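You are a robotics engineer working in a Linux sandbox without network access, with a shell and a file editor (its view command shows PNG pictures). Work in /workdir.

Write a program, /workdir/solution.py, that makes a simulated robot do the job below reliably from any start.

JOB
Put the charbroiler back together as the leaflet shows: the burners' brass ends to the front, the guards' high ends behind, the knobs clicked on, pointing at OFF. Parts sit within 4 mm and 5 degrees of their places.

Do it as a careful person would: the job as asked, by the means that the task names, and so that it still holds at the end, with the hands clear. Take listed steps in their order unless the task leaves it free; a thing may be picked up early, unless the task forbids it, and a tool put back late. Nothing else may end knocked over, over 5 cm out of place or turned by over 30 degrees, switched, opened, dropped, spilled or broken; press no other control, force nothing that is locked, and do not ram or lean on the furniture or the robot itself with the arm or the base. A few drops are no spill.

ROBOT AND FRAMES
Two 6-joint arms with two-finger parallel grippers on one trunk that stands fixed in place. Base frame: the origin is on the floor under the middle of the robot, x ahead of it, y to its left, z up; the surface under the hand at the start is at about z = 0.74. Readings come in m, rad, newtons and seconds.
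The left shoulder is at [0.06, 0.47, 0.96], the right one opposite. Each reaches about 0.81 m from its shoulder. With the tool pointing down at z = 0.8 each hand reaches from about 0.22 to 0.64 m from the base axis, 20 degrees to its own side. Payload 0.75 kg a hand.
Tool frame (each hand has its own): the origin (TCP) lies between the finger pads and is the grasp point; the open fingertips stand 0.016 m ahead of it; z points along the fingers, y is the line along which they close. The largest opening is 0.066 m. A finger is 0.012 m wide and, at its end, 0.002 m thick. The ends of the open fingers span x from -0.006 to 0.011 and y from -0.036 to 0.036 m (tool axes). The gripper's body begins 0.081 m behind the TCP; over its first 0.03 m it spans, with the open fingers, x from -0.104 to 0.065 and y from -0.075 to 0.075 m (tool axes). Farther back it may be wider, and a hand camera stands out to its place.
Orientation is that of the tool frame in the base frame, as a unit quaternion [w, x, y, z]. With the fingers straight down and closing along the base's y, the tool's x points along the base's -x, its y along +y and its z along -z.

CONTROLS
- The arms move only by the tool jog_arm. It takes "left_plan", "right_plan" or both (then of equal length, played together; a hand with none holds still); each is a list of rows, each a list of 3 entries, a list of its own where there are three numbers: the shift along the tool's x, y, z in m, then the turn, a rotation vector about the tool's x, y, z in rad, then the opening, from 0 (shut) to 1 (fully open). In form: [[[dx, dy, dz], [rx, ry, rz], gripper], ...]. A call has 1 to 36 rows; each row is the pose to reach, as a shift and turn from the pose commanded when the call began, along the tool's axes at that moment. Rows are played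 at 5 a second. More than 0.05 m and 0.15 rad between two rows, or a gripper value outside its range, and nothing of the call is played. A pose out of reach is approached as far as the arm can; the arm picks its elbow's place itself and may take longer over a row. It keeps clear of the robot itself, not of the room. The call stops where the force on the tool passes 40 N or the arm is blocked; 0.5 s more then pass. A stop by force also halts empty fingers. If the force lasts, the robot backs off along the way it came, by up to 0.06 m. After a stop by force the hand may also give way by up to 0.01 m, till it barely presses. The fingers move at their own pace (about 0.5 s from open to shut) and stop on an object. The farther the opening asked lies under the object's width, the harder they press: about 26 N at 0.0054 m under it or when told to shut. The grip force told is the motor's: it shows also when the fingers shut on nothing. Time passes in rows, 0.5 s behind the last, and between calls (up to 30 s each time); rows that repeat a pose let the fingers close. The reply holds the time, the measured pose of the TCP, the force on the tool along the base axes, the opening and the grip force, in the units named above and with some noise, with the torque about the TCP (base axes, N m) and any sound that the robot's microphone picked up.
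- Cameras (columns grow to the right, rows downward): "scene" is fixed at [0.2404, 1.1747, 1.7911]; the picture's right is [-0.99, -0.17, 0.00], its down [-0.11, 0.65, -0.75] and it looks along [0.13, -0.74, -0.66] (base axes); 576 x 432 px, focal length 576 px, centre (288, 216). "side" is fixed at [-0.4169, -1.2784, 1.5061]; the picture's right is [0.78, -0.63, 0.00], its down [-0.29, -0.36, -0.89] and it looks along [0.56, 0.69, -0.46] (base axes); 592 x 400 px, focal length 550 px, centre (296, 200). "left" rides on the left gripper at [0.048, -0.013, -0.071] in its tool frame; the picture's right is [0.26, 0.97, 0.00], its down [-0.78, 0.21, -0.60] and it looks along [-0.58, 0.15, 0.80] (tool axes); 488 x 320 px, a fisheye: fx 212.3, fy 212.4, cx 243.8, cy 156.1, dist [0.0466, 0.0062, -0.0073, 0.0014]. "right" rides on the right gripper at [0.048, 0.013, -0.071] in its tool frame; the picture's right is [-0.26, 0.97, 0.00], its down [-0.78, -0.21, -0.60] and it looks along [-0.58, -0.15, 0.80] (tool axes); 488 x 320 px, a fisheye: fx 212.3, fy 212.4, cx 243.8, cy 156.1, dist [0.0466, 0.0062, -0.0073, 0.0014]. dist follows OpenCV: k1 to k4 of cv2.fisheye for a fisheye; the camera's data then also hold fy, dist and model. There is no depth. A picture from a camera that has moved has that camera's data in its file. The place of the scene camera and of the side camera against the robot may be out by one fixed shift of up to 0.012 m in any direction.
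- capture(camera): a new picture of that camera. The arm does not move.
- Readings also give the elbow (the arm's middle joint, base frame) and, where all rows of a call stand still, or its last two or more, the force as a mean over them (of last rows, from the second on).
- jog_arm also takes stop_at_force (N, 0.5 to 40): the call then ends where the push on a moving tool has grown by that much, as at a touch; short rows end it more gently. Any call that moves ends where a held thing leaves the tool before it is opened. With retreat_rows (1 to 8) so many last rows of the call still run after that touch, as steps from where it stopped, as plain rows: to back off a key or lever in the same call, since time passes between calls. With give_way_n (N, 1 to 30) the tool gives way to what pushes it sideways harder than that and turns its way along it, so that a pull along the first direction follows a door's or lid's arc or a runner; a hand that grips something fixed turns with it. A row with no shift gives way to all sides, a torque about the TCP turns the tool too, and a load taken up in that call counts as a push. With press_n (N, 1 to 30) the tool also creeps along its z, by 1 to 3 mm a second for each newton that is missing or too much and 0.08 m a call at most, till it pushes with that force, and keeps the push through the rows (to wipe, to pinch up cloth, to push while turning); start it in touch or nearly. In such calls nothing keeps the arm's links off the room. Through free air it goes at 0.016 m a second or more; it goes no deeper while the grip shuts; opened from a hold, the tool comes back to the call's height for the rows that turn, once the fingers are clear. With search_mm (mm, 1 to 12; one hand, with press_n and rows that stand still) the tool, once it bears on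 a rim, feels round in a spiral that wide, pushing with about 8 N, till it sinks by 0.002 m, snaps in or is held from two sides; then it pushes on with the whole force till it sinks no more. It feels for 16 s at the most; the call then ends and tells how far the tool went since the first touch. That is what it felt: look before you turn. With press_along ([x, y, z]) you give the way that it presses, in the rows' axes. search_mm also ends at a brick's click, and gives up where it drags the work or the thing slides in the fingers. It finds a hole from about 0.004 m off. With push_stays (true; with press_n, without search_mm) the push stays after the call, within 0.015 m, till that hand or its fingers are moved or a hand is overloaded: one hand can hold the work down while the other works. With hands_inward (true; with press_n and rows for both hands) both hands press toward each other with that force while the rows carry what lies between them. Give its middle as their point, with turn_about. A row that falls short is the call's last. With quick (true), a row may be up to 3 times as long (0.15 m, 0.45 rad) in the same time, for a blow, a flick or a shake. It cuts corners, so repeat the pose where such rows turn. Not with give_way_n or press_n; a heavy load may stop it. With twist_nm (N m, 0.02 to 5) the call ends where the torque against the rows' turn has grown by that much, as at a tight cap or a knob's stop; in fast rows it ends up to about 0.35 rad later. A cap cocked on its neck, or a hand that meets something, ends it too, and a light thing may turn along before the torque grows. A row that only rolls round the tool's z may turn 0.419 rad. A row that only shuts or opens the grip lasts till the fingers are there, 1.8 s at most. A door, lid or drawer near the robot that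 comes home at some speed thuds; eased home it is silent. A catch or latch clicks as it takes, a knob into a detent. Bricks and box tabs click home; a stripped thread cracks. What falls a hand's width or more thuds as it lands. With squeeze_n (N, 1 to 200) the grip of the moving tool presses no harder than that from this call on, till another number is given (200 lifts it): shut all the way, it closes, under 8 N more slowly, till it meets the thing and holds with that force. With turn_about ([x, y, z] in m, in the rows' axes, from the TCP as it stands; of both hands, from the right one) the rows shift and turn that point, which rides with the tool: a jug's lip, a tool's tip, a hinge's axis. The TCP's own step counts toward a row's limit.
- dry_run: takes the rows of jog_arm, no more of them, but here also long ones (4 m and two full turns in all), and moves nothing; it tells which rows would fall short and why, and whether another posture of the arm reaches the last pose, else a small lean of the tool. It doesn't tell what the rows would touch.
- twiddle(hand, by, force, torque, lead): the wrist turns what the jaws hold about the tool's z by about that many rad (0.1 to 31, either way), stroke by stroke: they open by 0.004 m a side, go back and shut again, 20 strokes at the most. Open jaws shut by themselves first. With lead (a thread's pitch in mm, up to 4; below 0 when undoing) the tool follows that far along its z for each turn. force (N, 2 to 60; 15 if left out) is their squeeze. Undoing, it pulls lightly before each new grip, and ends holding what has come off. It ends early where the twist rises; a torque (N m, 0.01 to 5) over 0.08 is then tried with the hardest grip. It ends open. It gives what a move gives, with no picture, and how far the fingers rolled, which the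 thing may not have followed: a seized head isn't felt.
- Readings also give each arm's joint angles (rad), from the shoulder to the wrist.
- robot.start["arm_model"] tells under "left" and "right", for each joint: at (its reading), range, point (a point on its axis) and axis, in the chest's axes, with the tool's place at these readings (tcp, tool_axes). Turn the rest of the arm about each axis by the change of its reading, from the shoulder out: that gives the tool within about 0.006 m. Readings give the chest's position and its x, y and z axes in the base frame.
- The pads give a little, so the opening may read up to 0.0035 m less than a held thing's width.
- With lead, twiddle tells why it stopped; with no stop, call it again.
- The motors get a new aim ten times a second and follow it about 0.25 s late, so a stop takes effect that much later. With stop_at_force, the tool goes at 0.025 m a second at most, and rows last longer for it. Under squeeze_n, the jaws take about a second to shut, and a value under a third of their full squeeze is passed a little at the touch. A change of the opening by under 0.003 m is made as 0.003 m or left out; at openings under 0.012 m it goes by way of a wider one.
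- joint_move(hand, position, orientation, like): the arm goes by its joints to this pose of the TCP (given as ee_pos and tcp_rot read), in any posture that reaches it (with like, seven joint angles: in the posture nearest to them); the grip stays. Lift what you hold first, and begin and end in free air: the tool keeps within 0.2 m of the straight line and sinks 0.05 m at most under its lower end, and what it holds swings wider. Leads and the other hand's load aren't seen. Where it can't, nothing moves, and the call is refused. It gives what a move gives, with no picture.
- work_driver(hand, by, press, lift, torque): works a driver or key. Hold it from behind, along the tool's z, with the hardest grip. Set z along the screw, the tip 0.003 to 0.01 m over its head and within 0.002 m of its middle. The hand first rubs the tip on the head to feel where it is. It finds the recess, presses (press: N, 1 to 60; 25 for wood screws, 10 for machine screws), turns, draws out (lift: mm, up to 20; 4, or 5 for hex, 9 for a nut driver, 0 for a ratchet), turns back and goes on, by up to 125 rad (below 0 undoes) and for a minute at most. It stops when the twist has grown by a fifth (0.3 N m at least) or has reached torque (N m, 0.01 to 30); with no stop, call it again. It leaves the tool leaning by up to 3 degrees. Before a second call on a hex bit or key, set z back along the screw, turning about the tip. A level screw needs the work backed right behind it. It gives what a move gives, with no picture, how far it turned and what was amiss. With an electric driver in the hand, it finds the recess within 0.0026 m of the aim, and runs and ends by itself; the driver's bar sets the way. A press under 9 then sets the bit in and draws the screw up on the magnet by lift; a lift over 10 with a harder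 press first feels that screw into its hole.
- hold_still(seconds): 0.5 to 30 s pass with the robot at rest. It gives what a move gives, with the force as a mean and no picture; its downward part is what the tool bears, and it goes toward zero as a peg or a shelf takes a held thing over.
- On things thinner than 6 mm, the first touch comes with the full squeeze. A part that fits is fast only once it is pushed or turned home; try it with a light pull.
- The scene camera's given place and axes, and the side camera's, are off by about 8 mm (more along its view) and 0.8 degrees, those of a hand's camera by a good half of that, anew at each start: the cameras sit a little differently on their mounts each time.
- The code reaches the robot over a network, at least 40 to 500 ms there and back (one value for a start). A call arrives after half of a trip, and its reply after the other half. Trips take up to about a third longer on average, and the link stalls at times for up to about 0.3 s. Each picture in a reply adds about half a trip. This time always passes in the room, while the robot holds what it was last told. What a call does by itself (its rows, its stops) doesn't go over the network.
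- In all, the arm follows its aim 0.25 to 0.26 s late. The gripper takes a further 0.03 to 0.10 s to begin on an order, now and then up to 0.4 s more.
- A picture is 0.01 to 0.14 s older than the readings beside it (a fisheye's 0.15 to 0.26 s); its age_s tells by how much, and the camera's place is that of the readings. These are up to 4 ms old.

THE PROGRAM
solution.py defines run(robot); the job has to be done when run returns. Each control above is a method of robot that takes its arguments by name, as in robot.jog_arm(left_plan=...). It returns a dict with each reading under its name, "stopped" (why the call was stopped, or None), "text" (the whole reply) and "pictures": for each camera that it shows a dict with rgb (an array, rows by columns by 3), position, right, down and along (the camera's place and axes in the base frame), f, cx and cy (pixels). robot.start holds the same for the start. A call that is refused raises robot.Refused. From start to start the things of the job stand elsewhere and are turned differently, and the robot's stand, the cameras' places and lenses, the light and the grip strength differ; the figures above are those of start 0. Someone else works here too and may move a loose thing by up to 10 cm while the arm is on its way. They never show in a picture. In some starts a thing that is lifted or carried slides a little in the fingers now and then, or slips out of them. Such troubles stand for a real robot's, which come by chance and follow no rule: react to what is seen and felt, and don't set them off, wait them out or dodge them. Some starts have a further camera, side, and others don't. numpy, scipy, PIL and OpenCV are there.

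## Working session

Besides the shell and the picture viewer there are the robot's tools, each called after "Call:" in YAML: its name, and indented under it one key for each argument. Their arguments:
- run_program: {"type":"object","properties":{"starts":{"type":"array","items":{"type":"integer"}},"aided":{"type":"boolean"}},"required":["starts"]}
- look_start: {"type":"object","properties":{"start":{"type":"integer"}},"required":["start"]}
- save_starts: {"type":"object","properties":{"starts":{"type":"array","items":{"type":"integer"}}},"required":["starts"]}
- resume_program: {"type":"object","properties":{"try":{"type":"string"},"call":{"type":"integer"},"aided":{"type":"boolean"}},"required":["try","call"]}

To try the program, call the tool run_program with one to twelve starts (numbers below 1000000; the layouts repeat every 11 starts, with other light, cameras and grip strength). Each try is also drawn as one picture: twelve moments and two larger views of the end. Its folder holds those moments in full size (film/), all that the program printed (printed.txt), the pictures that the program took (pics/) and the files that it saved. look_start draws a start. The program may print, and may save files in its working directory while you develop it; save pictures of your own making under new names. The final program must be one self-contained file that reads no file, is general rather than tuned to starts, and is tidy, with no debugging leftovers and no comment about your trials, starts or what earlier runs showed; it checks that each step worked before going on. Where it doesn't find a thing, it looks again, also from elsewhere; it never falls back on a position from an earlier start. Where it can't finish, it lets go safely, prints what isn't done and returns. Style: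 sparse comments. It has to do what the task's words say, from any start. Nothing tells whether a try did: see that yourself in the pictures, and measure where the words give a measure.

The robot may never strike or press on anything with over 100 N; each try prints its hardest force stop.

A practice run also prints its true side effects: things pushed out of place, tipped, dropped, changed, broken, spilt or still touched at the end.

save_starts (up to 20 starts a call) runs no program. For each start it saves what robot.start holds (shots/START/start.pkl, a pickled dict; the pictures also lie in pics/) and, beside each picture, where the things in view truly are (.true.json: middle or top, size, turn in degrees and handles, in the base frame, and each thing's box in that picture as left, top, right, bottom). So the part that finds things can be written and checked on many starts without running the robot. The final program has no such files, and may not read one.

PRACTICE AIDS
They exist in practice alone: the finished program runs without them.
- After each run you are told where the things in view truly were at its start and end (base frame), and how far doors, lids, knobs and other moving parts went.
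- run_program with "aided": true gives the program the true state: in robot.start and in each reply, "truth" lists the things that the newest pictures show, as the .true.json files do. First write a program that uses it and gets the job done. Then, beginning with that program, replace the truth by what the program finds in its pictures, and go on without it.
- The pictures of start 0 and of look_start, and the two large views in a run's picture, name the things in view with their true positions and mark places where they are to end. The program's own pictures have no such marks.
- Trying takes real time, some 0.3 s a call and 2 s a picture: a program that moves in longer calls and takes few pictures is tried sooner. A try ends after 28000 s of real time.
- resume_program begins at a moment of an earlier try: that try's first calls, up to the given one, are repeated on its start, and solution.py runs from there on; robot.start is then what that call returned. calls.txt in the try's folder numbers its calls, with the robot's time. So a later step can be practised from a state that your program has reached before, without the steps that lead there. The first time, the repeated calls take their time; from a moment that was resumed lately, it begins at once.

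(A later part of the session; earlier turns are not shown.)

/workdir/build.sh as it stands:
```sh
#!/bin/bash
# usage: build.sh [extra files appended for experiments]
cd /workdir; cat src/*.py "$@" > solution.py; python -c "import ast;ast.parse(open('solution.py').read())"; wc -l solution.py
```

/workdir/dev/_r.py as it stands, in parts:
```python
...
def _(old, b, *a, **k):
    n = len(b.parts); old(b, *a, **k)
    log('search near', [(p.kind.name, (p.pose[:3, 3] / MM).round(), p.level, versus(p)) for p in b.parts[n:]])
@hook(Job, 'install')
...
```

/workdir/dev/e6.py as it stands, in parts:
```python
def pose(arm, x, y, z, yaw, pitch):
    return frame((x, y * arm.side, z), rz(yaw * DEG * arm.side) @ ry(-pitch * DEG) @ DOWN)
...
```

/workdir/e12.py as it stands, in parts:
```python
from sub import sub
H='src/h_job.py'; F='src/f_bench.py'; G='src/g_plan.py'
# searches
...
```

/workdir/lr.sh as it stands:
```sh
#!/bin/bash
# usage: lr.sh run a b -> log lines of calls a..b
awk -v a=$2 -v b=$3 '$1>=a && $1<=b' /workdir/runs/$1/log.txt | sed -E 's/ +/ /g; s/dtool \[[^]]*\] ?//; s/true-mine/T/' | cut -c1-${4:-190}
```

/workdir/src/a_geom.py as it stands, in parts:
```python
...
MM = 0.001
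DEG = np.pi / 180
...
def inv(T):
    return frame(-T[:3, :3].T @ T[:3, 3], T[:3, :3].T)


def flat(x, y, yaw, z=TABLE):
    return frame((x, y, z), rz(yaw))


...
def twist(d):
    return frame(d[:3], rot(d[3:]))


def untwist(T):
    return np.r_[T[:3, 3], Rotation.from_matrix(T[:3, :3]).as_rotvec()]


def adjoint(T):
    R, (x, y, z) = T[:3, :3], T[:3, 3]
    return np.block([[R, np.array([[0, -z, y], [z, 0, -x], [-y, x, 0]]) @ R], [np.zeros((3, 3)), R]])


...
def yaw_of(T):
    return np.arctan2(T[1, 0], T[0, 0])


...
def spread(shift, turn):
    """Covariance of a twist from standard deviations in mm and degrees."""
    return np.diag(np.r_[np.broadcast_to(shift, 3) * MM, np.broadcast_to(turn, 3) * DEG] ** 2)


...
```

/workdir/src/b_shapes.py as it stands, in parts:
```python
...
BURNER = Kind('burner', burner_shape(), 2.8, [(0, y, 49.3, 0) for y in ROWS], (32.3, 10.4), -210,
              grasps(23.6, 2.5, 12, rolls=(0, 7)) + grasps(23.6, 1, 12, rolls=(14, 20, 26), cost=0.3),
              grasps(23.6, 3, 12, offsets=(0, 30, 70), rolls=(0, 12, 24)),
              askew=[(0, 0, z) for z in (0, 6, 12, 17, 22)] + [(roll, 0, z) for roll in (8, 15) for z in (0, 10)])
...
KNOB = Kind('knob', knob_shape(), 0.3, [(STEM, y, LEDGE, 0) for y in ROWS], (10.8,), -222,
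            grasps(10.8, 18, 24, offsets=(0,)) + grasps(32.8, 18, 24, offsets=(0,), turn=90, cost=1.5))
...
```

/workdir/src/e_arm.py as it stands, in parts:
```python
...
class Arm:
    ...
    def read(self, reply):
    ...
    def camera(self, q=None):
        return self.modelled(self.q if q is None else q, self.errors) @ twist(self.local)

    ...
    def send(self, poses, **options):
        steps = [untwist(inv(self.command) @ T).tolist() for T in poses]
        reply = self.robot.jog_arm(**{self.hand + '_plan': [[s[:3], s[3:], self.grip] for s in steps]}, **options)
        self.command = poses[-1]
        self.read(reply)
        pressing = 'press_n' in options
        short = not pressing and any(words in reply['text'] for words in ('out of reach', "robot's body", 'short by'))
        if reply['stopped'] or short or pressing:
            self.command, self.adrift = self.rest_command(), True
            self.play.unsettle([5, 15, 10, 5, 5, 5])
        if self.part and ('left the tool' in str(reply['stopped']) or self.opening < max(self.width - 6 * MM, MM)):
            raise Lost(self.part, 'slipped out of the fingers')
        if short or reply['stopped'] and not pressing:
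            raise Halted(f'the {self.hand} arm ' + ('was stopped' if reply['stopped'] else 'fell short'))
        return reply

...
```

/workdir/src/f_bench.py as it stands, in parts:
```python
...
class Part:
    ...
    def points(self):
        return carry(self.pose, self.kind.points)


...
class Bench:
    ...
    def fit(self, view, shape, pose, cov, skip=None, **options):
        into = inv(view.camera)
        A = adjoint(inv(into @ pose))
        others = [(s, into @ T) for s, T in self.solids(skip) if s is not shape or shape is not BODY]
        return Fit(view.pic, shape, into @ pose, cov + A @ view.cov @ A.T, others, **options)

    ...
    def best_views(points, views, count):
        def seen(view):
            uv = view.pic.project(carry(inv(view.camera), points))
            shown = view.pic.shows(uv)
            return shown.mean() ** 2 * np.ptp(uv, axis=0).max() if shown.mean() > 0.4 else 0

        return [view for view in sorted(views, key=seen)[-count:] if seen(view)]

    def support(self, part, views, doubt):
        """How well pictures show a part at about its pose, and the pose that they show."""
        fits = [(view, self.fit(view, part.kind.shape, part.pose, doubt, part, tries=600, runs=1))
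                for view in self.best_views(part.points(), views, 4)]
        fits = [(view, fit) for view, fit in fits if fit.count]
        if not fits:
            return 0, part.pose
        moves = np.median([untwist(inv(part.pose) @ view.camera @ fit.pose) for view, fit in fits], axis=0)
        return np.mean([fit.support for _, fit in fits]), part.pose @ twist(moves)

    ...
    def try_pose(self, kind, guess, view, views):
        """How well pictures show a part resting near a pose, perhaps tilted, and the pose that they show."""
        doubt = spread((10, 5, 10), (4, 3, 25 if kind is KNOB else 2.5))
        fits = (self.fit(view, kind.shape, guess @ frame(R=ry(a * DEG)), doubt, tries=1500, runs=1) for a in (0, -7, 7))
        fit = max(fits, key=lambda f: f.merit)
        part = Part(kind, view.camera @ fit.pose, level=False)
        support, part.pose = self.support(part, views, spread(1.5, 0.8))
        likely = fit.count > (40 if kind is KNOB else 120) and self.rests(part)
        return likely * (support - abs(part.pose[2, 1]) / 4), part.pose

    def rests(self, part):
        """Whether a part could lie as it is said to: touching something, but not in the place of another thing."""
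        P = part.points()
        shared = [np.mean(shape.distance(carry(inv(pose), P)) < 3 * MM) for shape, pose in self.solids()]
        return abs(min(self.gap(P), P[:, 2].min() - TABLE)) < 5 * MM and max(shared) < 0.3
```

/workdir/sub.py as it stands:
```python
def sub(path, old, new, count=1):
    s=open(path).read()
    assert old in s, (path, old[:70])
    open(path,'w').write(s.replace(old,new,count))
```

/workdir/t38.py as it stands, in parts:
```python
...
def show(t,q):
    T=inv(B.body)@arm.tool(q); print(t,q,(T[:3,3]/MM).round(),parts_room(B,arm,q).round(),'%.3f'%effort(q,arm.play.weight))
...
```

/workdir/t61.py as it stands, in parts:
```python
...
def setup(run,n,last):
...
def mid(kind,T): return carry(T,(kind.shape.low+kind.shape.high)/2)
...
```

```bash
cd /workdir && cat t15.py | head -40; ./lr.sh 042_start75 173 192 120 | grep look
```

```text
exec(open('off.py').read())
import sys
K={k.name:k for k in KINDS}
def get(run,n):
    return next(d for d in pickle.load(open('runs/%s/dump.pkl'%run,'rb')) if d['n']==n)
def panel(d,gamma=0.6,s=1.5,overlay=True):
    pic=Picture(d['raw']); im=(255*(pic.rgb/255)**gamma).astype(np.uint8); im=cv2.resize(im,None,fx=s,fy=s,interpolation=cv2.INTER_CUBIC)
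    if overlay:
      for i,(k,T,seat) in enumerate(d['parts']):
        if norm(T[:3,3]-d['camera'][:3,3])>.3: continue
        E=Edges(pic,K[k].shape,inv(d['camera'])@T,spacing=7)
        for u in E.uv: cv2.circle(im,tuple(int(x) for x in ((u+.5)*s-.5).round()),1,(0,255,0) if i==d['load'] else (0,200,255),-1)
    cv2.putText(im,str(d['n']),(5,20),0,.7,(255,255,0),2)
    return im
if __name__=='__main__':
    ims=[panel(get(*(a.split(':')[0],int(a.split(':')[1])))) for a in sys.argv[1:]]
    if len(ims)%2: ims.append(0*ims[0])
    cv2.imwrite('view/a.png',np.vstack([np.hstack(ims[i:i+2]) for i in range(0,len(ims),2)])[...,::-1])
 177 look body n442 s0.73 
 179 look body n544 s0.66 
 181 look body n1398 s0.60 
 183 look body n1225 s0.57 
 185 look body n967 s0.50 
 188 look body n1461 s0.57 
 190 look body n912 s0.59 
```

```bash
cd /workdir && python3 t15.py 042_start75:177 042_start75:179 042_start75:181 042_start75:185 && ls runs/042_start75 runs/042_start75/film
```

```text
runs/042_start75:
calls.txt
dump.pkl
film
film.png
log.txt
moves.pkl
pics
printed.txt
snaps.pkl
solution.py

runs/042_start75/film:
00_0s.png
01_26s.png
02_52s.png
03_87s.png
04_139s.png
05_196s.png
06_269s.png
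07_338s.png
08_452s.png
09_596s.png
10_759s.png
11_916s.png
```

View /workdir/view/a.png

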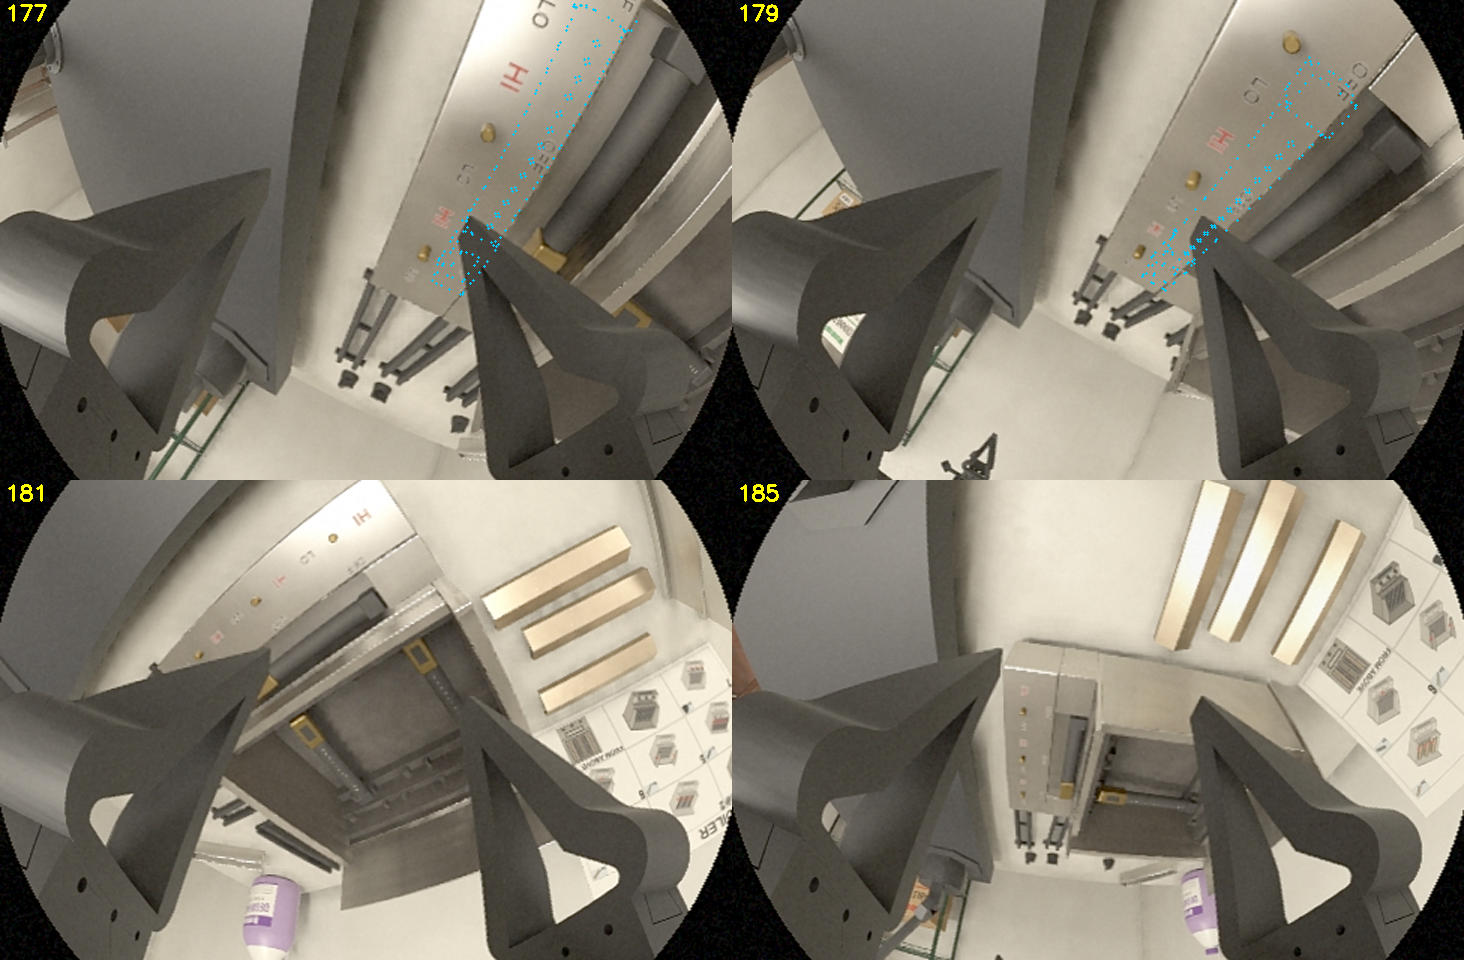

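```bash
cd /workdir && du -sh runs; for r in runs/0[234]*; do n=$(grep -c "slipped out" $r/log.txt 2>/dev/null); [ "$n" != "0" ] && [ -n "$n" ] && { echo "$(basename $r): $(grep -E 'TROUBLE.*slipped out|search near \[\(' $r/log.txt | sed -E 's/ +/ /g; s/TROUBLE a //; s/slipped out of the fingers/SLIP/; s/search near//; s/array//g; s/true-mine.*//; s/[][()'"'"']//g' | tr '\n' ';' | cut -c1-260)"; }; done; sed -n 1,200p src/b_shapes.py | grep -n -A14 "^BURNER\|def burner"
```

```text
9.7G	runs
024_start22:  542 grate SLIP;
025_start24:  816 grate SLIP;
025_start28:  748 grate SLIP;
026_start29:  263 radiant SLIP;
026_start34:  646 grate SLIP;
027_start38:  717 guard SLIP;
029_start40:  414 radiant SLIP;
029_start41:  410 grate SLIP;
029_start43:  458 grate SLIP; 793 guard SLIP;
030_start41:  61 burner SLIP; 74  burner, 304., 322., 740., True, ; 259 radiant SLIP; 272  radiant, 523., 363., 740., True, ; 285 radiant SLIP; 302  radiant, 489., 300., 740., True, ; 424  grate,  316., -370., 740., True, ; 987 knob SLIP;
030_start43:  511 grate SLIP; 524  grate,  482., -345., 740., True, ; 892  trough, 483., -48., 878., False, true: none near;
031_start41:  282  radiant, 518., 364., 740., True, ; 410 grate SLIP; 423  grate,  272., -294., 740., True, ;
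031_start43:  281 radiant SLIP; 301  radiant, 330., -15., 820., True, ; 617  grate, 329., 19., 820., True, ; 929  trough, 354., -12., 808., False, ;
031_start51:  213  burner, 389., 223., 740., True, ; 409  radiant, 701., 218., 740., True, ; 728 guard SLIP; 741  guard, 468., 456., 740., True, ;
031_start53:  723 trough SLIP; 736  trough,  668., -557., 740., True, ;
035_start59:  192 burner SLIP; 205  burner, 446., 294., 740., True, ; 457  grate,  261., -426., 740., True, ;
035_start62:  90  burner, 403., 300., 740., True, ; 470 radiant SLIP; 484  radiant, 562., 225., 740., True, ;
039_start63:  63  burner, 376., 374., 740., True, ; 490 grate SLIP; 503  grate,  509., -307., 740., True, ; 739 guard SLIP; 752  guard, 523., 517., 740., True, ;
041_start71:  725 guard SLIP; 745  guard, 312., 27., 820., True, ;
042_start75:  86 burner SLIP; 99  burner, 245., 314., 740., True, ; 172 burner SLIP;
33:def burner_shape():
34-    solids = [(box(-100, -50.8, -11.4, 11.4, 0, 23), 'brass'), (box(80.5, 100.2, -11.6, 11.6, 0, 23.1), 'iron'),
35-              (prism(0, -50.8, 80.5, circle(0, 12, 11.9)), 'iron')]
36-    ports = [(patch(x - 1.4, x + 1.4, 1.4, 24), 'white') for x in range(-40, 69, 9)]
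37-    return Shape(solids, [(patch(-88.7, -64.3, 6, 23), 'iron')] + ports)
38-
39-
40-def radiant_shape():
41-    return Shape([(prism(0, -111, 111, [(0, 26.9), (-26.1, 11.4), (-26.1, 0), (26.1, 0), (26.1, 11.4)]), 'copper')])
42-
43-
44-def grate_shape():
45-    bar = np.array([(9.8, 1.8), (20.3, 1.8), (20.3, 20.6), (18.5, 23.5), (11.6, 23.5), (9.8, 20.6)])
46-    solids = [prism(0, -122, 122, bar * (s, 1)) for s in SIDES] + [box(-4, 4, -9.8, 9.8, 1.2, 8)]
47-    return Shape([(v, 'iron') for v in solids + [box(s * 110.9, s * 122, -28.8, 28.8, 0, 10) for s in SIDES]])
--
167:BURNER = Kind('burner', burner_shape(), 2.8, [(0, y, 49.3, 0) for y in ROWS], (32.3, 10.4), -210,
168-              grasps(23.6, 2.5, 12, rolls=(0, 7)) + grasps(23.6, 1, 12, rolls=(14, 20, 26), cost=0.3),
169-              grasps(23.6, 3, 12, offsets=(0, 30, 70), rolls=(0, 12, 24)),
170-              askew=[(0, 0, z) for z in (0, 6, 12, 17, 22)] + [(roll, 0, z) for roll in (8, 15) for z in (0, 10)])
171-RADIANT = Kind('radiant', radiant_shape(), 1.6, [(0, y, 81.6, 0) for y in ROWS], (33.9, 6.5), -196,
172-               grasps(52.2, 3, 7) + grasps(52.2, 5.5, 8.5, cost=1),
173-               grasps(52.2, 3, 7, offsets=(0, 40, 85), rolls=(0, 7)), True, (4, 7),
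174-               [(roll, 0, z) for roll in (0, 4, 7, 10) for z in (0, 4, 10, 16)])
175-GRATE = Kind('grate', grate_shape(), 6.2, [(0, y, 115.5, 0) for y in (-121.5, 121.5, -61.2, 61.2, 0)], (12.1,), -196,
176-             grasps(40.6, 9, 15, offsets=(0, 10), lever=8) + grasps(10.5, 10.5, 16, offsets=(0, 6), lever=4, aside=15, cost=2),
177-             grasps(12, 9.5, 16, offsets=(0, 20, 45, 85), aside=15, rolls=(0, 12, 20))
178-             + grasps(11.1, 0.5, 5, offsets=(GRATE_FOOT,), aside=27.3, rolls=(0, 10), lean=56, turn=90),
179-             True, (6, 11), berth=(0, 9))
180-GUARD = Kind('guard', guard_shape(), 1.5, [(0, s * 158.8, WALL_TOP - 13.9, 0) for s in SIDES], (13.9,), -210,
181-             grasps(2.2, 55, 66, middle=12), grasps(2.2, 28, 38, offsets=(0, 40, 80), rolls=(0, 12)),
```

```bash
cd /workdir && cat src/b_shapes.py | sed -n '/^class Kind/,$p' ; sed -n '/^class Fit/,$p' src/c_vision.py
```

```text
class Kind:
    """A sort of part. At the heights of its gates above the seat it enters a guide; on its way down it keeps a berth
    to the front and to the middle. It may be taken rolled by tilts, and let go askew (roll, sideways shift, height). At shelf it can
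    wait on the body's ledge."""

    def __init__(self, name, shape, weight, seats, gates, shelf, holds, tows=(), reversible=False, tilts=(),
                 askew=((0, 0, 0),), berth=(0, 0)):
        self.name, self.shape, self.weight, self.shelf = name, shape, weight, shelf * MM
        self.berths = [-np.array([berth[0], berth[1] * np.sign(y), 0]) * MM for _, y, _, _ in seats]
        self.seats, self.gates = [frame(np.array(p) * MM, rz(yaw * DEG)) for *p, yaw in seats], np.array(gates) * MM
        self.turns = [frame(R=rz(a)) for a in ((0, np.pi) if reversible else (0,))]
        self.yaws = np.arange(0, 360 / len(self.turns), 4 if shape.high[0] > 50 * MM else 45) * DEG
        self.tilts = np.array(both_ways((0,) + tilts)) * DEG
        self.askew = np.array(sorted({(s * r, s * y, z) for r, y, z in askew for s in SIDES})) * (DEG, MM, MM)
        self.points = thinned(shape.P, 7 * MM)
        holds = [hold for hold in holds if shape.distance(carry(hold[0], PALM_POINTS)).min() > 6 * MM]
        self.grasps, self.widths, self.grasp_costs = (np.array(column) for column in zip(*holds))
        self.tow_opening = min(max([hold[1] for hold in tows], default=0) + 14 * MM, FULL_OPENING)
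        self.tows = np.array([hold[0] for hold in tows if self.clears(hold[0], self.tow_opening)])

    def clears(self, tool, opening):
        return self.shape.distance(carry(tool, np.vstack([*fingers_at(opening), PALM_POINTS]))).min() > MM

    def ends(self, pose):
        return carry(pose, np.array([self.shape.low, self.shape.high]) * (1, 0, 0))

    def misfit(self, pose, wanted):
        """How far the two ends lie from where they are wanted, in the level axes of that place."""
        return (self.ends(pose) - self.ends(wanted)) @ rz(yaw_of(wanted))

    def perches(self):
        """Ways to lie over a seat: home, or with an end or both held up by a guide. A trough can overlap it far."""
        length, heights = self.shape.high[0] - self.shape.low[0], (0, *self.gates)
        return [frame((np.sign(b - a) * overlap * MM, 0, (a + b) / 2), ry(np.arcsin((a - b) / length)))
                for a, b in itertools.product(heights, heights) if abs(a - b) < length / 4
                for overlap in ((3, 9, 15, 22) if self is TROUGH and a != b else (0,))]


BURNER = Kind('burner', burner_shape(), 2.8, [(0, y, 49.3, 0) for y in ROWS], (32.3, 10.4), -210,
              grasps(23.6, 2.5, 12, rolls=(0, 7)) + grasps(23.6, 1, 12, rolls=(14, 20, 26), cost=0.3),
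              grasps(23.6, 3, 12, offsets=(0, 30, 70), rolls=(0, 12, 24)),
              askew=[(0, 0, z) for z in (0, 6, 12, 17, 22)] + [(roll, 0, z) for roll in (8, 15) for z in (0, 10)])
RADIANT = Kind('radiant', radiant_shape(), 1.6, [(0, y, 81.6, 0) for y in ROWS], (33.9, 6.5), -196,
               grasps(52.2, 3, 7) + grasps(52.2, 5.5, 8.5, cost=1),
               grasps(52.2, 3, 7, offsets=(0, 40, 85), rolls=(0, 7)), True, (4, 7),
               [(roll, 0, z) for roll in (0, 4, 7, 10) for z in (0, 4, 10, 16)])
GRATE = Kind('grate', grate_shape(), 6.2, [(0, y, 115.5, 0) for y in (-121.5, 121.5, -61.2, 61.2, 0)], (12.1,), -196,
             grasps(40.6, 9, 15, offsets=(0, 10), lever=8) + grasps(10.5, 10.5, 16, offsets=(0, 6), lever=4, aside=15, cost=2),
             grasps(12, 9.5, 16, offsets=(0, 20, 45, 85), aside=15, rolls=(0, 12, 20))
             + grasps(11.1, 0.5, 5, offsets=(GRATE_FOOT,), aside=27.3, rolls=(0, 10), lean=56, turn=90),
             True, (6, 11), berth=(0, 9))
GUARD = Kind('guard', guard_shape(), 1.5, [(0, s * 158.8, WALL_TOP - 13.9, 0) for s in SIDES], (13.9,), -210,
             grasps(2.2, 55, 66, middle=12), grasps(2.2, 28, 38, offsets=(0, 40, 80), rolls=(0, 12)),
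             tilts=(6, 12), askew=[(6, 0.7, 0)], berth=(12, 0))
TROUGH = Kind('trough', trough_shape(), 1.2, [(-166, 0, 59.7, 90)], (40.1, 19.8), -201,
              trough_grasps(), grasps(2.0, 26, 33, offsets=(0, 40, 70), aside=21, rolls=(0, 12, 24)),
              True, (6, 11, 16, 22, 28), askew=[(0, 0, 0), (5, 1, 0)], berth=(5, 0))
KNOB = Kind('knob', knob_shape(), 0.3, [(STEM, y, LEDGE, 0) for y in ROWS], (10.8,), -222,
            grasps(10.8, 18, 24, offsets=(0,)) + grasps(32.8, 18, 24, offsets=(0,), turn=90, cost=1.5))
KINDS = BURNER, RADIANT, GRATE, GUARD, TROUGH, KNOB
class Fit:
    """Pose of a shape in the camera's frame, from a guess with a covariance in the shape's own axes."""

    def __init__(self, pic, shape, guess, cov, others=(), backlit=False, tries=3000, runs=2):
        self.pose, self.cov, self.info = guess, cov, np.zeros((6, 6))
        self.count = self.support = self.rim_support = 0
        self.surprise, self.merit = 0.0, -np.inf
        self.pull = np.zeros(6)
        edges = Edges(pic, shape, guess, others, backlit)
        if len(edges) < 12:
            return
        starts = edges.search(cov, np.random.default_rng(0), tries)[:runs] if tries else np.zeros((1, 6))
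        prior = np.linalg.inv(cov + 1e-14 * np.eye(6))
        for start in starts:
            T = guess @ twist(start)
            edges = Edges(pic, shape, T, others, backlit)
            if len(edges) < 12:
                continue
            for window in (2.0, 1.4, 1.0, 1.0):
                offset, clear = edges.match(window)
                away = untwist(inv(guess) @ T)
                step = np.zeros(6)
                for _ in range(4):
                    w = edges.weights(offset - edges.J @ step, clear, window)
                    info = edges.J.T @ (edges.J * w[:, None])
                    step = np.linalg.solve(info + prior, edges.J.T @ (w * offset) - prior @ away)
                T = T @ twist(step)
                left = offset - edges.J @ step
                edges.place(T)
            away = untwist(inv(guess) @ T)
            hit = clear * np.exp(-0.5 * (left / 0.8) ** 2)
            share = 1 / np.sqrt(1 + np.bincount(edges.edge)[edges.edge] / 8)
            support = hit @ share / share.sum()
            merit = 80 * support - 0.5 * away @ prior @ away
            if merit > self.merit:
                self.pose, self.info, self.cov = T, info, np.linalg.inv(info + prior)
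                self.count, self.support, self.merit = len(edges), support, merit
                self.rim_support = hit[edges.rim].mean() if edges.rim.any() else 0
                self.surprise, self.pull = away @ prior @ away, prior @ away
                self.edges, self.hit = edges, hit
```

```bash
cd /workdir && cat > t62.py <<'EOF'
# joint multi-view refinement test
exec(open('t61.py').read().split("if __name__=='__main__':\n    B,lost")[0])
def joint(b,part,views,doubt,count=4):
    fits=[(v,b.fit(v,part.kind.shape,part.pose,doubt,part,tries=600,runs=1)) for v in b.best_views(part.points(),views,count)]
    fits=[(v,f) for v,f in fits if f.count]
    if not fits: return 0,part.pose,[]
    H,g=np.linalg.inv(doubt),0
    for v,f in fits:
        A=adjoint(inv(f.pose)); W=f.info@np.linalg.inv(np.eye(6)+(A@v.cov@A.T+spread(.7,.4))@f.info)*(f.support/.5)**2
        H,g=H+W,g+W@untwist(inv(part.pose)@v.camera@f.pose)
    return np.mean([f.support for _,f in fits]),part.pose@twist(np.linalg.solve(H,g)),[(v.n,f.count,round(f.support,2)) for v,f in fits]
B,lost,views,tr=setup(sys.argv[1],int(sys.argv[2]),int(sys.argv[3])); print('true',[(t[0]/MM,t[1]) for t in tr])
kind=lost.kind
for T in (lost.pose, flat(.52,-.0583,-16*DEG,.82), flat(.5227,-.052,-8*DEG,.803)):
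    p=Part(kind,T,False)
    for d in (spread((8,5,8),(3,4,4)),spread(4,2.5),spread(2,1.2),spread(1.5,.8)):
        s,p.pose,l=joint(B,p,views,d); T=p.pose
        print('%.2f'%s,mid(kind,T)/MM,np.r_[yaw_of(T),T[2,0],T[2,1]]/DEG,B.rests(p),l)
    print()
EOF
OMP_NUM_THREADS=1 python3 t62.py 042_start75 0 74; python3 t15.py 042_start75:4 042_start75:6 042_start75:14 042_start75:12
```

```text
true [(array([522.7, -52.1, 815. ]), -98.0)]
0.28 [521.1 -53.9 835.5] [ -6.2 -11.   -8.3] True [(6, 232, np.float64(0.24)), (10, 199, np.float64(0.19)), (16, 220, np.float64(0.32)), (4, 281, np.float64(0.35))]
0.35 [523.  -51.2 830.5] [ -8.7  -9.1 -10.2] True [(10, 206, np.float64(0.4)), (6, 233, np.float64(0.3)), (16, 223, np.float64(0.32)), (4, 280, np.float64(0.37))]
0.31 [523.  -50.7 828.6] [ -9.1  -8.7 -10. ] True [(10, 207, np.float64(0.33)), (6, 241, np.float64(0.19)), (16, 217, np.float64(0.33)), (4, 276, np.float64(0.37))]
0.30 [523.9 -50.5 827.6] [-9.2 -8.9 -9.9] True [(10, 201, np.float64(0.33)), (6, 240, np.float64(0.19)), (16, 222, np.float64(0.3)), (4, 272, np.float64(0.37))]

0.35 [523.1 -52.8 817.6] [-10.1  -0.5 -12.2] True [(10, 205, np.float64(0.5)), (16, 221, np.float64(0.33)), (4, 238, np.float64(0.37)), (6, 237, np.float64(0.21))]
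0.46 [524.3 -51.8 811.9] [-10.   -2.7 -17.4] True [(74, 156, np.float64(0.43)), (16, 214, np.float64(0.45)), (6, 217, np.float64(0.41)), (4, 270, np.float64(0.55))]
0.46 [524.4 -51.8 811.6] [ -9.9  -3.2 -18.1] True [(74, 158, np.float64(0.41)), (16, 210, np.float64(0.44)), (6, 220, np.float64(0.44)), (4, 279, np.float64(0.55))]
0.46 [524.3 -51.7 811.6] [ -9.8  -3.4 -18.4] True [(74, 165, np.float64(0.44)), (6, 220, np.float64(0.43)), (16, 212, np.float64(0.43)), (4, 275, np.float64(0.55))]

0.39 [529.6 -48.8 805.5] [-9.7  0.5  0.9] False [(74, 148, np.float64(0.27)), (16, 208, np.float64(0.46)), (6, 226, np.float64(0.32)), (4, 237, np.float64(0.49))]
0.38 [528.2 -49.8 806.7] [-9.4 -0.9 -1.2] False [(10, 187, np.float64(0.37)), (6, 210, np.float64(0.32)), (16, 196, np.float64(0.41)), (4, 230, np.float64(0.44))]
0.34 [528.6 -49.3 806.7] [-9.4 -1.3 -1.7] False [(74, 144, np.float64(0.21)), (6, 215, np.float64(0.34)), (16, 210, np.float64(0.39)), (4, 242, np.float64(0.43))]
0.36 [528.2 -48.9 807.1] [-9.6 -1.5 -1.8] False [(74, 163, np.float64(0.32)), (6, 205, np.float64(0.32)), (16, 209, np.float64(0.38)), (4, 237, np.float64(0.43))]
Traceback (most recent call last):
  File "/workdir/t15.py", line 16, in <module>
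    ims=[panel(get(*(a.split(':')[0],int(a.split(':')[1])))) for a in sys.argv[1:]]
               ~~~^^^^^^^^^^^^^^^^^^^^^^^^^^^^^^^^^^^^^^^^^
  File "/workdir/t15.py", line 5, in get
    return next(d for d in pickle.load(open('runs/%s/dump.pkl'%run,'rb')) if d['n']==n)
StopIteration
```

View /workdir/view/a.png

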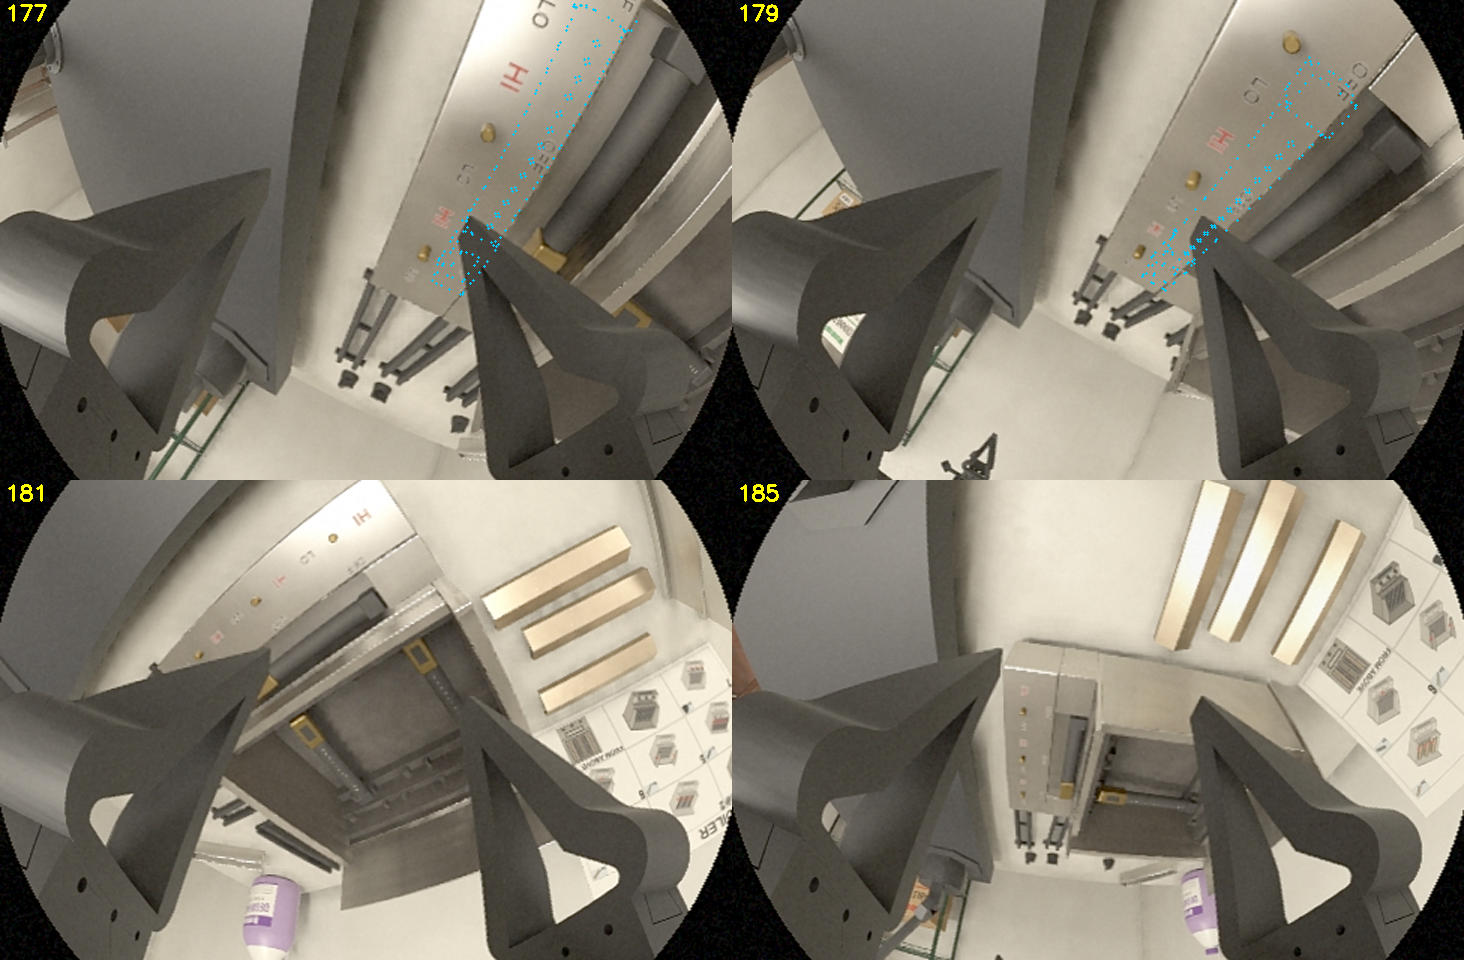

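```bash
cd /workdir && rm -rf src_bak043 && cp -r src src_bak043 && cat > e13.py <<'EOF'
from sub import sub
sub('src/f_bench.py', '''    def support(self, part, views, doubt):
        """How well pictures show a part at about its pose, and the pose that they show."""
        fits = [(view, self.fit(view, part.kind.shape, part.pose, doubt, part, tries=600, runs=1))
                for view in self.best_views(part.points(), views, 4)]
        fits = [(view, fit) for view, fit in fits if fit.count]
        if not fits:
''', '''    def sightings(self, part, views, doubt):
        fits = [(view, self.fit(view, part.kind.shape, part.pose, doubt, part, tries=600, runs=1))
                for view in self.best_views(part.points(), views, 4)]
        return [(view, fit) for view, fit in fits if fit.count]

    def triangulate(self, part, views, doubt):
        """The pose of a part that agrees best with several pictures."""
        info, pull = np.linalg.inv(doubt), np.zeros(6)
        for view, fit in self.sightings(part, views, doubt):
            A = adjoint(inv(fit.pose))
            weight = fit.info @ np.linalg.inv(np.eye(6) + (A @ view.cov @ A.T + spread(0.7, 0.4)) @ fit.info) * (2 * fit.support) ** 2
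            info, pull = info + weight, pull + weight @ untwist(inv(part.pose) @ view.camera @ fit.pose)
        return part.pose @ twist(np.linalg.solve(info, pull))

    def support(self, part, views, doubt):
        """How well pictures show a part at about its pose, and the pose that they show."""
        fits = self.sightings(part, views, doubt)
        if not fits:
''')
sub('src/f_bench.py', '''        part = Part(kind, view.camera @ fit.pose, level=False)
        support, part.pose = self.support(part, views, spread(1.5, 0.8))
        likely = fit.count > (40 if kind is KNOB else 120) and self.rests(part)
        return likely * (support - abs(part.pose[2, 1]) / 4), part.pose
''', '''        part, roll = Part(kind, view.camera @ fit.pose, level=False), 10 if kind is BURNER else 3
        if fit.count < (40 if kind is KNOB else 120) or fit.support < 0.2:
            return 0, part.pose
        for share in (1, 0.5):
            part.pose = self.triangulate(part, views, share ** 2 * spread((7, 5, 7), (roll, 3, 3)))
        support, part.pose = self.support(part, views, spread(1.5, 0.8))
        return self.rests(part) * (support - abs(part.pose[2, 1]) * 0.75 / roll), part.pose
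''')
EOF
cat > t63.sh <<'EOF'
export OMP_NUM_THREADS=1 NEED=.38
( for c in "042_start75 0 74" "031_start43 281 301" "031_start43 600 617"; do echo "== $c"; python3 t61.py $c 2>&1 | head -6; done > /tmp/a1.txt ) &
for c in "041_start71 725 745" "031_start43 905 929" "030_start43 870 892"; do echo "== $c"; python3 t61.py $c 2>&1 | head -6; done > /tmp/a2.txt; wait; cat /tmp/a1.txt /tmp/a2.txt
EOF
grep -h TROUBLE runs/031_start43/log.txt runs/030_start43/log.txt; ./build.sh dev/dbg.py; bash t63.sh; python3 e13.py; ./build.sh dev/dbg.py; echo NEW; bash t63.sh
```

```text
 281 TROUBLE a radiant slipped out of the fingers
 599 TROUBLE a grate does not hang right in the fingers
 911 TROUBLE a trough does not hang right in the fingers
 511 TROUBLE a grate slipped out of the fingers
 836 TROUBLE a trough keeps catching at a side
 874 TROUBLE a trough is not where it was seen
 902 TROUBLE the fingers missed a trough
 916 TROUBLE the fingers missed a trough
 923 TROUBLE a trough is not where it was seen
2441 solution.py
== 042_start75 0 74
true [(array([522.7, -52.1, 815. ]), -98.0)] lost [523.  -54.  838.4] -2.0150964607327255
37s []
0.00 4 [432.3  34.4 802. ] 96 -> [420.9  26.8 811.7] [93.6  2.1 -3.1] False 0.41
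0.00 6 [409.8  29.4 862. ] 84 -> [401.1  28.1 837.5] [84.3 -9.5  3.1] False 0.40
0.32 14 [523.  -54.  838.4] -2 -> [510.9 -52.3 825.3] [ -7.   -9.3 -12. ] True 0.37
0.00 4 [519.9 -58.3 832. ] -16 -> [530.4 -52.1 808.2] [-9.8  8.6 -5.4] False 0.35
== 031_start43 281 301
Traceback (most recent call last):
  File "/workdir/t61.py", line 24, in <module>
    B,lost,views,tr=setup(sys.argv[1],int(sys.argv[2]),int(sys.argv[3])); print('true',[(t[0]/MM,t[1]) for t in tr],'lost',mid(lost.kind,lost.pose)/MM,yaw_of(lost.pose)/DEG)
                    ~~~~~^^^^^^^^^^^^^^^^^^^^^^^^^^^^^^^^^^^^^^^^^^^^^^^
  File "/workdir/t61.py", line 6, in setup
    B,S=restore(run,'trouble',0,n); lost=B.parts[S['lost']]
== 031_start43 600 617
Traceback (most recent call last):
  File "/workdir/t61.py", line 24, in <module>
    B,lost,views,tr=setup(sys.argv[1],int(sys.argv[2]),int(sys.argv[3])); print('true',[(t[0]/MM,t[1]) for t in tr],'lost',mid(lost.kind,lost.pose)/MM,yaw_of(lost.pose)/DEG)
                    ~~~~~^^^^^^^^^^^^^^^^^^^^^^^^^^^^^^^^^^^^^^^^^^^^^^^
  File "/workdir/t61.py", line 6, in setup
    B,S=restore(run,'trouble',0,n); lost=B.parts[S['lost']]
== 041_start71 725 745
true [(array([313.1,  27.8, 861. ]), 0.0)] lost [313.   29.9 864.1] 89.5329818880477
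15s [(array([311.6,  26.7, 860.6]), True)]
0.00 743 [416.2  -6.6 793.1] 96 -> [416.4  -7.7 793. ] [95.8  0.3  0. ] False 0.70
0.52 740 [311.2  26.3 860.6] 89 -> [311.9  27.2 859. ] [89.2 -0.8  0.4] True 0.53
0.52 740 [313.   29.9 864.1] 90 -> [311.9  27.5 860.7] [89.1 -0.5  0.5] True 0.52
0.00 736 [313.   29.9 864.1] 90 -> [313.5  26.8 856.7] [89.   4.3 -1.7] False 0.48
== 031_start43 905 929
Traceback (most recent call last):
  File "/workdir/t61.py", line 24, in <module>
    B,lost,views,tr=setup(sys.argv[1],int(sys.argv[2]),int(sys.argv[3])); print('true',[(t[0]/MM,t[1]) for t in tr],'lost',mid(lost.kind,lost.pose)/MM,yaw_of(lost.pose)/DEG)
                    ~~~~~^^^^^^^^^^^^^^^^^^^^^^^^^^^^^^^^^^^^^^^^^^^^^^^
  File "/workdir/t61.py", line 6, in setup
    B,S=restore(run,'trouble',0,n); lost=B.parts[S['lost']]
== 030_start43 870 892
Traceback (most recent call last):
  File "/workdir/t61.py", line 24, in <module>
    B,lost,views,tr=setup(sys.argv[1],int(sys.argv[2]),int(sys.argv[3])); print('true',[(t[0]/MM,t[1]) for t in tr],'lost',mid(lost.kind,lost.pose)/MM,yaw_of(lost.pose)/DEG)
                    ~~~~~^^^^^^^^^^^^^^^^^^^^^^^^^^^^^^^^^^^^^^^^^^^^^^^
  File "/workdir/t61.py", line 6, in setup
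    B,S=restore(run,'trouble',0,n); lost=B.parts[S['lost']]
2456 solution.py
NEW
== 042_start75 0 74
true [(array([522.7, -52.1, 815. ]), -98.0)] lost [523.  -54.  838.4] -2.0150964607327255
39s [(array([521.7, -52. , 815.3]), False)]
0.00 6 [409.8  29.4 862. ] 84 -> [397.9  32.3 837.7] [ 86.2 -12.2  -1.1] False 0.48
0.42 4 [523.  -54.  838.4] -2 -> [522.6 -51.7 814.2] [ -9.6  -4.3 -18.2] True 0.45
0.41 14 [523.  -54.  838.4] -2 -> [522.2 -51.7 814. ] [ -9.4  -4.8 -18.6] True 0.44
0.43 4 [522.4 -40.7 832. ] -4 -> [521.7 -52.  815.3] [ -9.4  -4.7 -18.7] True 0.44
== 031_start43 281 301
Traceback (most recent call last):
  File "/workdir/t61.py", line 24, in <module>
    B,lost,views,tr=setup(sys.argv[1],int(sys.argv[2]),int(sys.argv[3])); print('true',[(t[0]/MM,t[1]) for t in tr],'lost',mid(lost.kind,lost.pose)/MM,yaw_of(lost.pose)/DEG)
                    ~~~~~^^^^^^^^^^^^^^^^^^^^^^^^^^^^^^^^^^^^^^^^^^^^^^^
  File "/workdir/t61.py", line 6, in setup
    B,S=restore(run,'trouble',0,n); lost=B.parts[S['lost']]
== 031_start43 600 617
Traceback (most recent call last):
  File "/workdir/t61.py", line 24, in <module>
    B,lost,views,tr=setup(sys.argv[1],int(sys.argv[2]),int(sys.argv[3])); print('true',[(t[0]/MM,t[1]) for t in tr],'lost',mid(lost.kind,lost.pose)/MM,yaw_of(lost.pose)/DEG)
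                    ~~~~~^^^^^^^^^^^^^^^^^^^^^^^^^^^^^^^^^^^^^^^^^^^^^^^
  File "/workdir/t61.py", line 6, in setup
    B,S=restore(run,'trouble',0,n); lost=B.parts[S['lost']]
== 041_start71 725 745
true [(array([313.1,  27.8, 861. ]), 0.0)] lost [313.   29.9 864.1] 89.5329818880477
15s [(array([311.7,  27.3, 860.6]), True)]
0.00 743 [416.2  -6.6 793.1] 96 -> [416.2  -6.6 793.1] [96. -0. -0.] False 0.71
0.50 740 [311.2  26.3 860.6] 89 -> [311.5  27.5 861.3] [89.1 -0.3  0. ] True 0.53
0.52 740 [313.   29.9 864.1] 90 -> [311.8  27.5 860.9] [89.1 -0.2  0.2] True 0.52
0.51 736 [313.   29.9 864.1] 90 -> [311.6  27.2 861. ] [89.2 -0.1  0.1] True 0.52
== 031_start43 905 929
Traceback (most recent call last):
  File "/workdir/t61.py", line 24, in <module>
    B,lost,views,tr=setup(sys.argv[1],int(sys.argv[2]),int(sys.argv[3])); print('true',[(t[0]/MM,t[1]) for t in tr],'lost',mid(lost.kind,lost.pose)/MM,yaw_of(lost.pose)/DEG)
                    ~~~~~^^^^^^^^^^^^^^^^^^^^^^^^^^^^^^^^^^^^^^^^^^^^^^^
  File "/workdir/t61.py", line 6, in setup
    B,S=restore(run,'trouble',0,n); lost=B.parts[S['lost']]
== 030_start43 870 892
Traceback (most recent call last):
  File "/workdir/t61.py", line 24, in <module>
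    B,lost,views,tr=setup(sys.argv[1],int(sys.argv[2]),int(sys.argv[3])); print('true',[(t[0]/MM,t[1]) for t in tr],'lost',mid(lost.kind,lost.pose)/MM,yaw_of(lost.pose)/DEG)
                    ~~~~~^^^^^^^^^^^^^^^^^^^^^^^^^^^^^^^^^^^^^^^^^^^^^^^
  File "/workdir/t61.py", line 6, in setup
    B,S=restore(run,'trouble',0,n); lost=B.parts[S['lost']]
```

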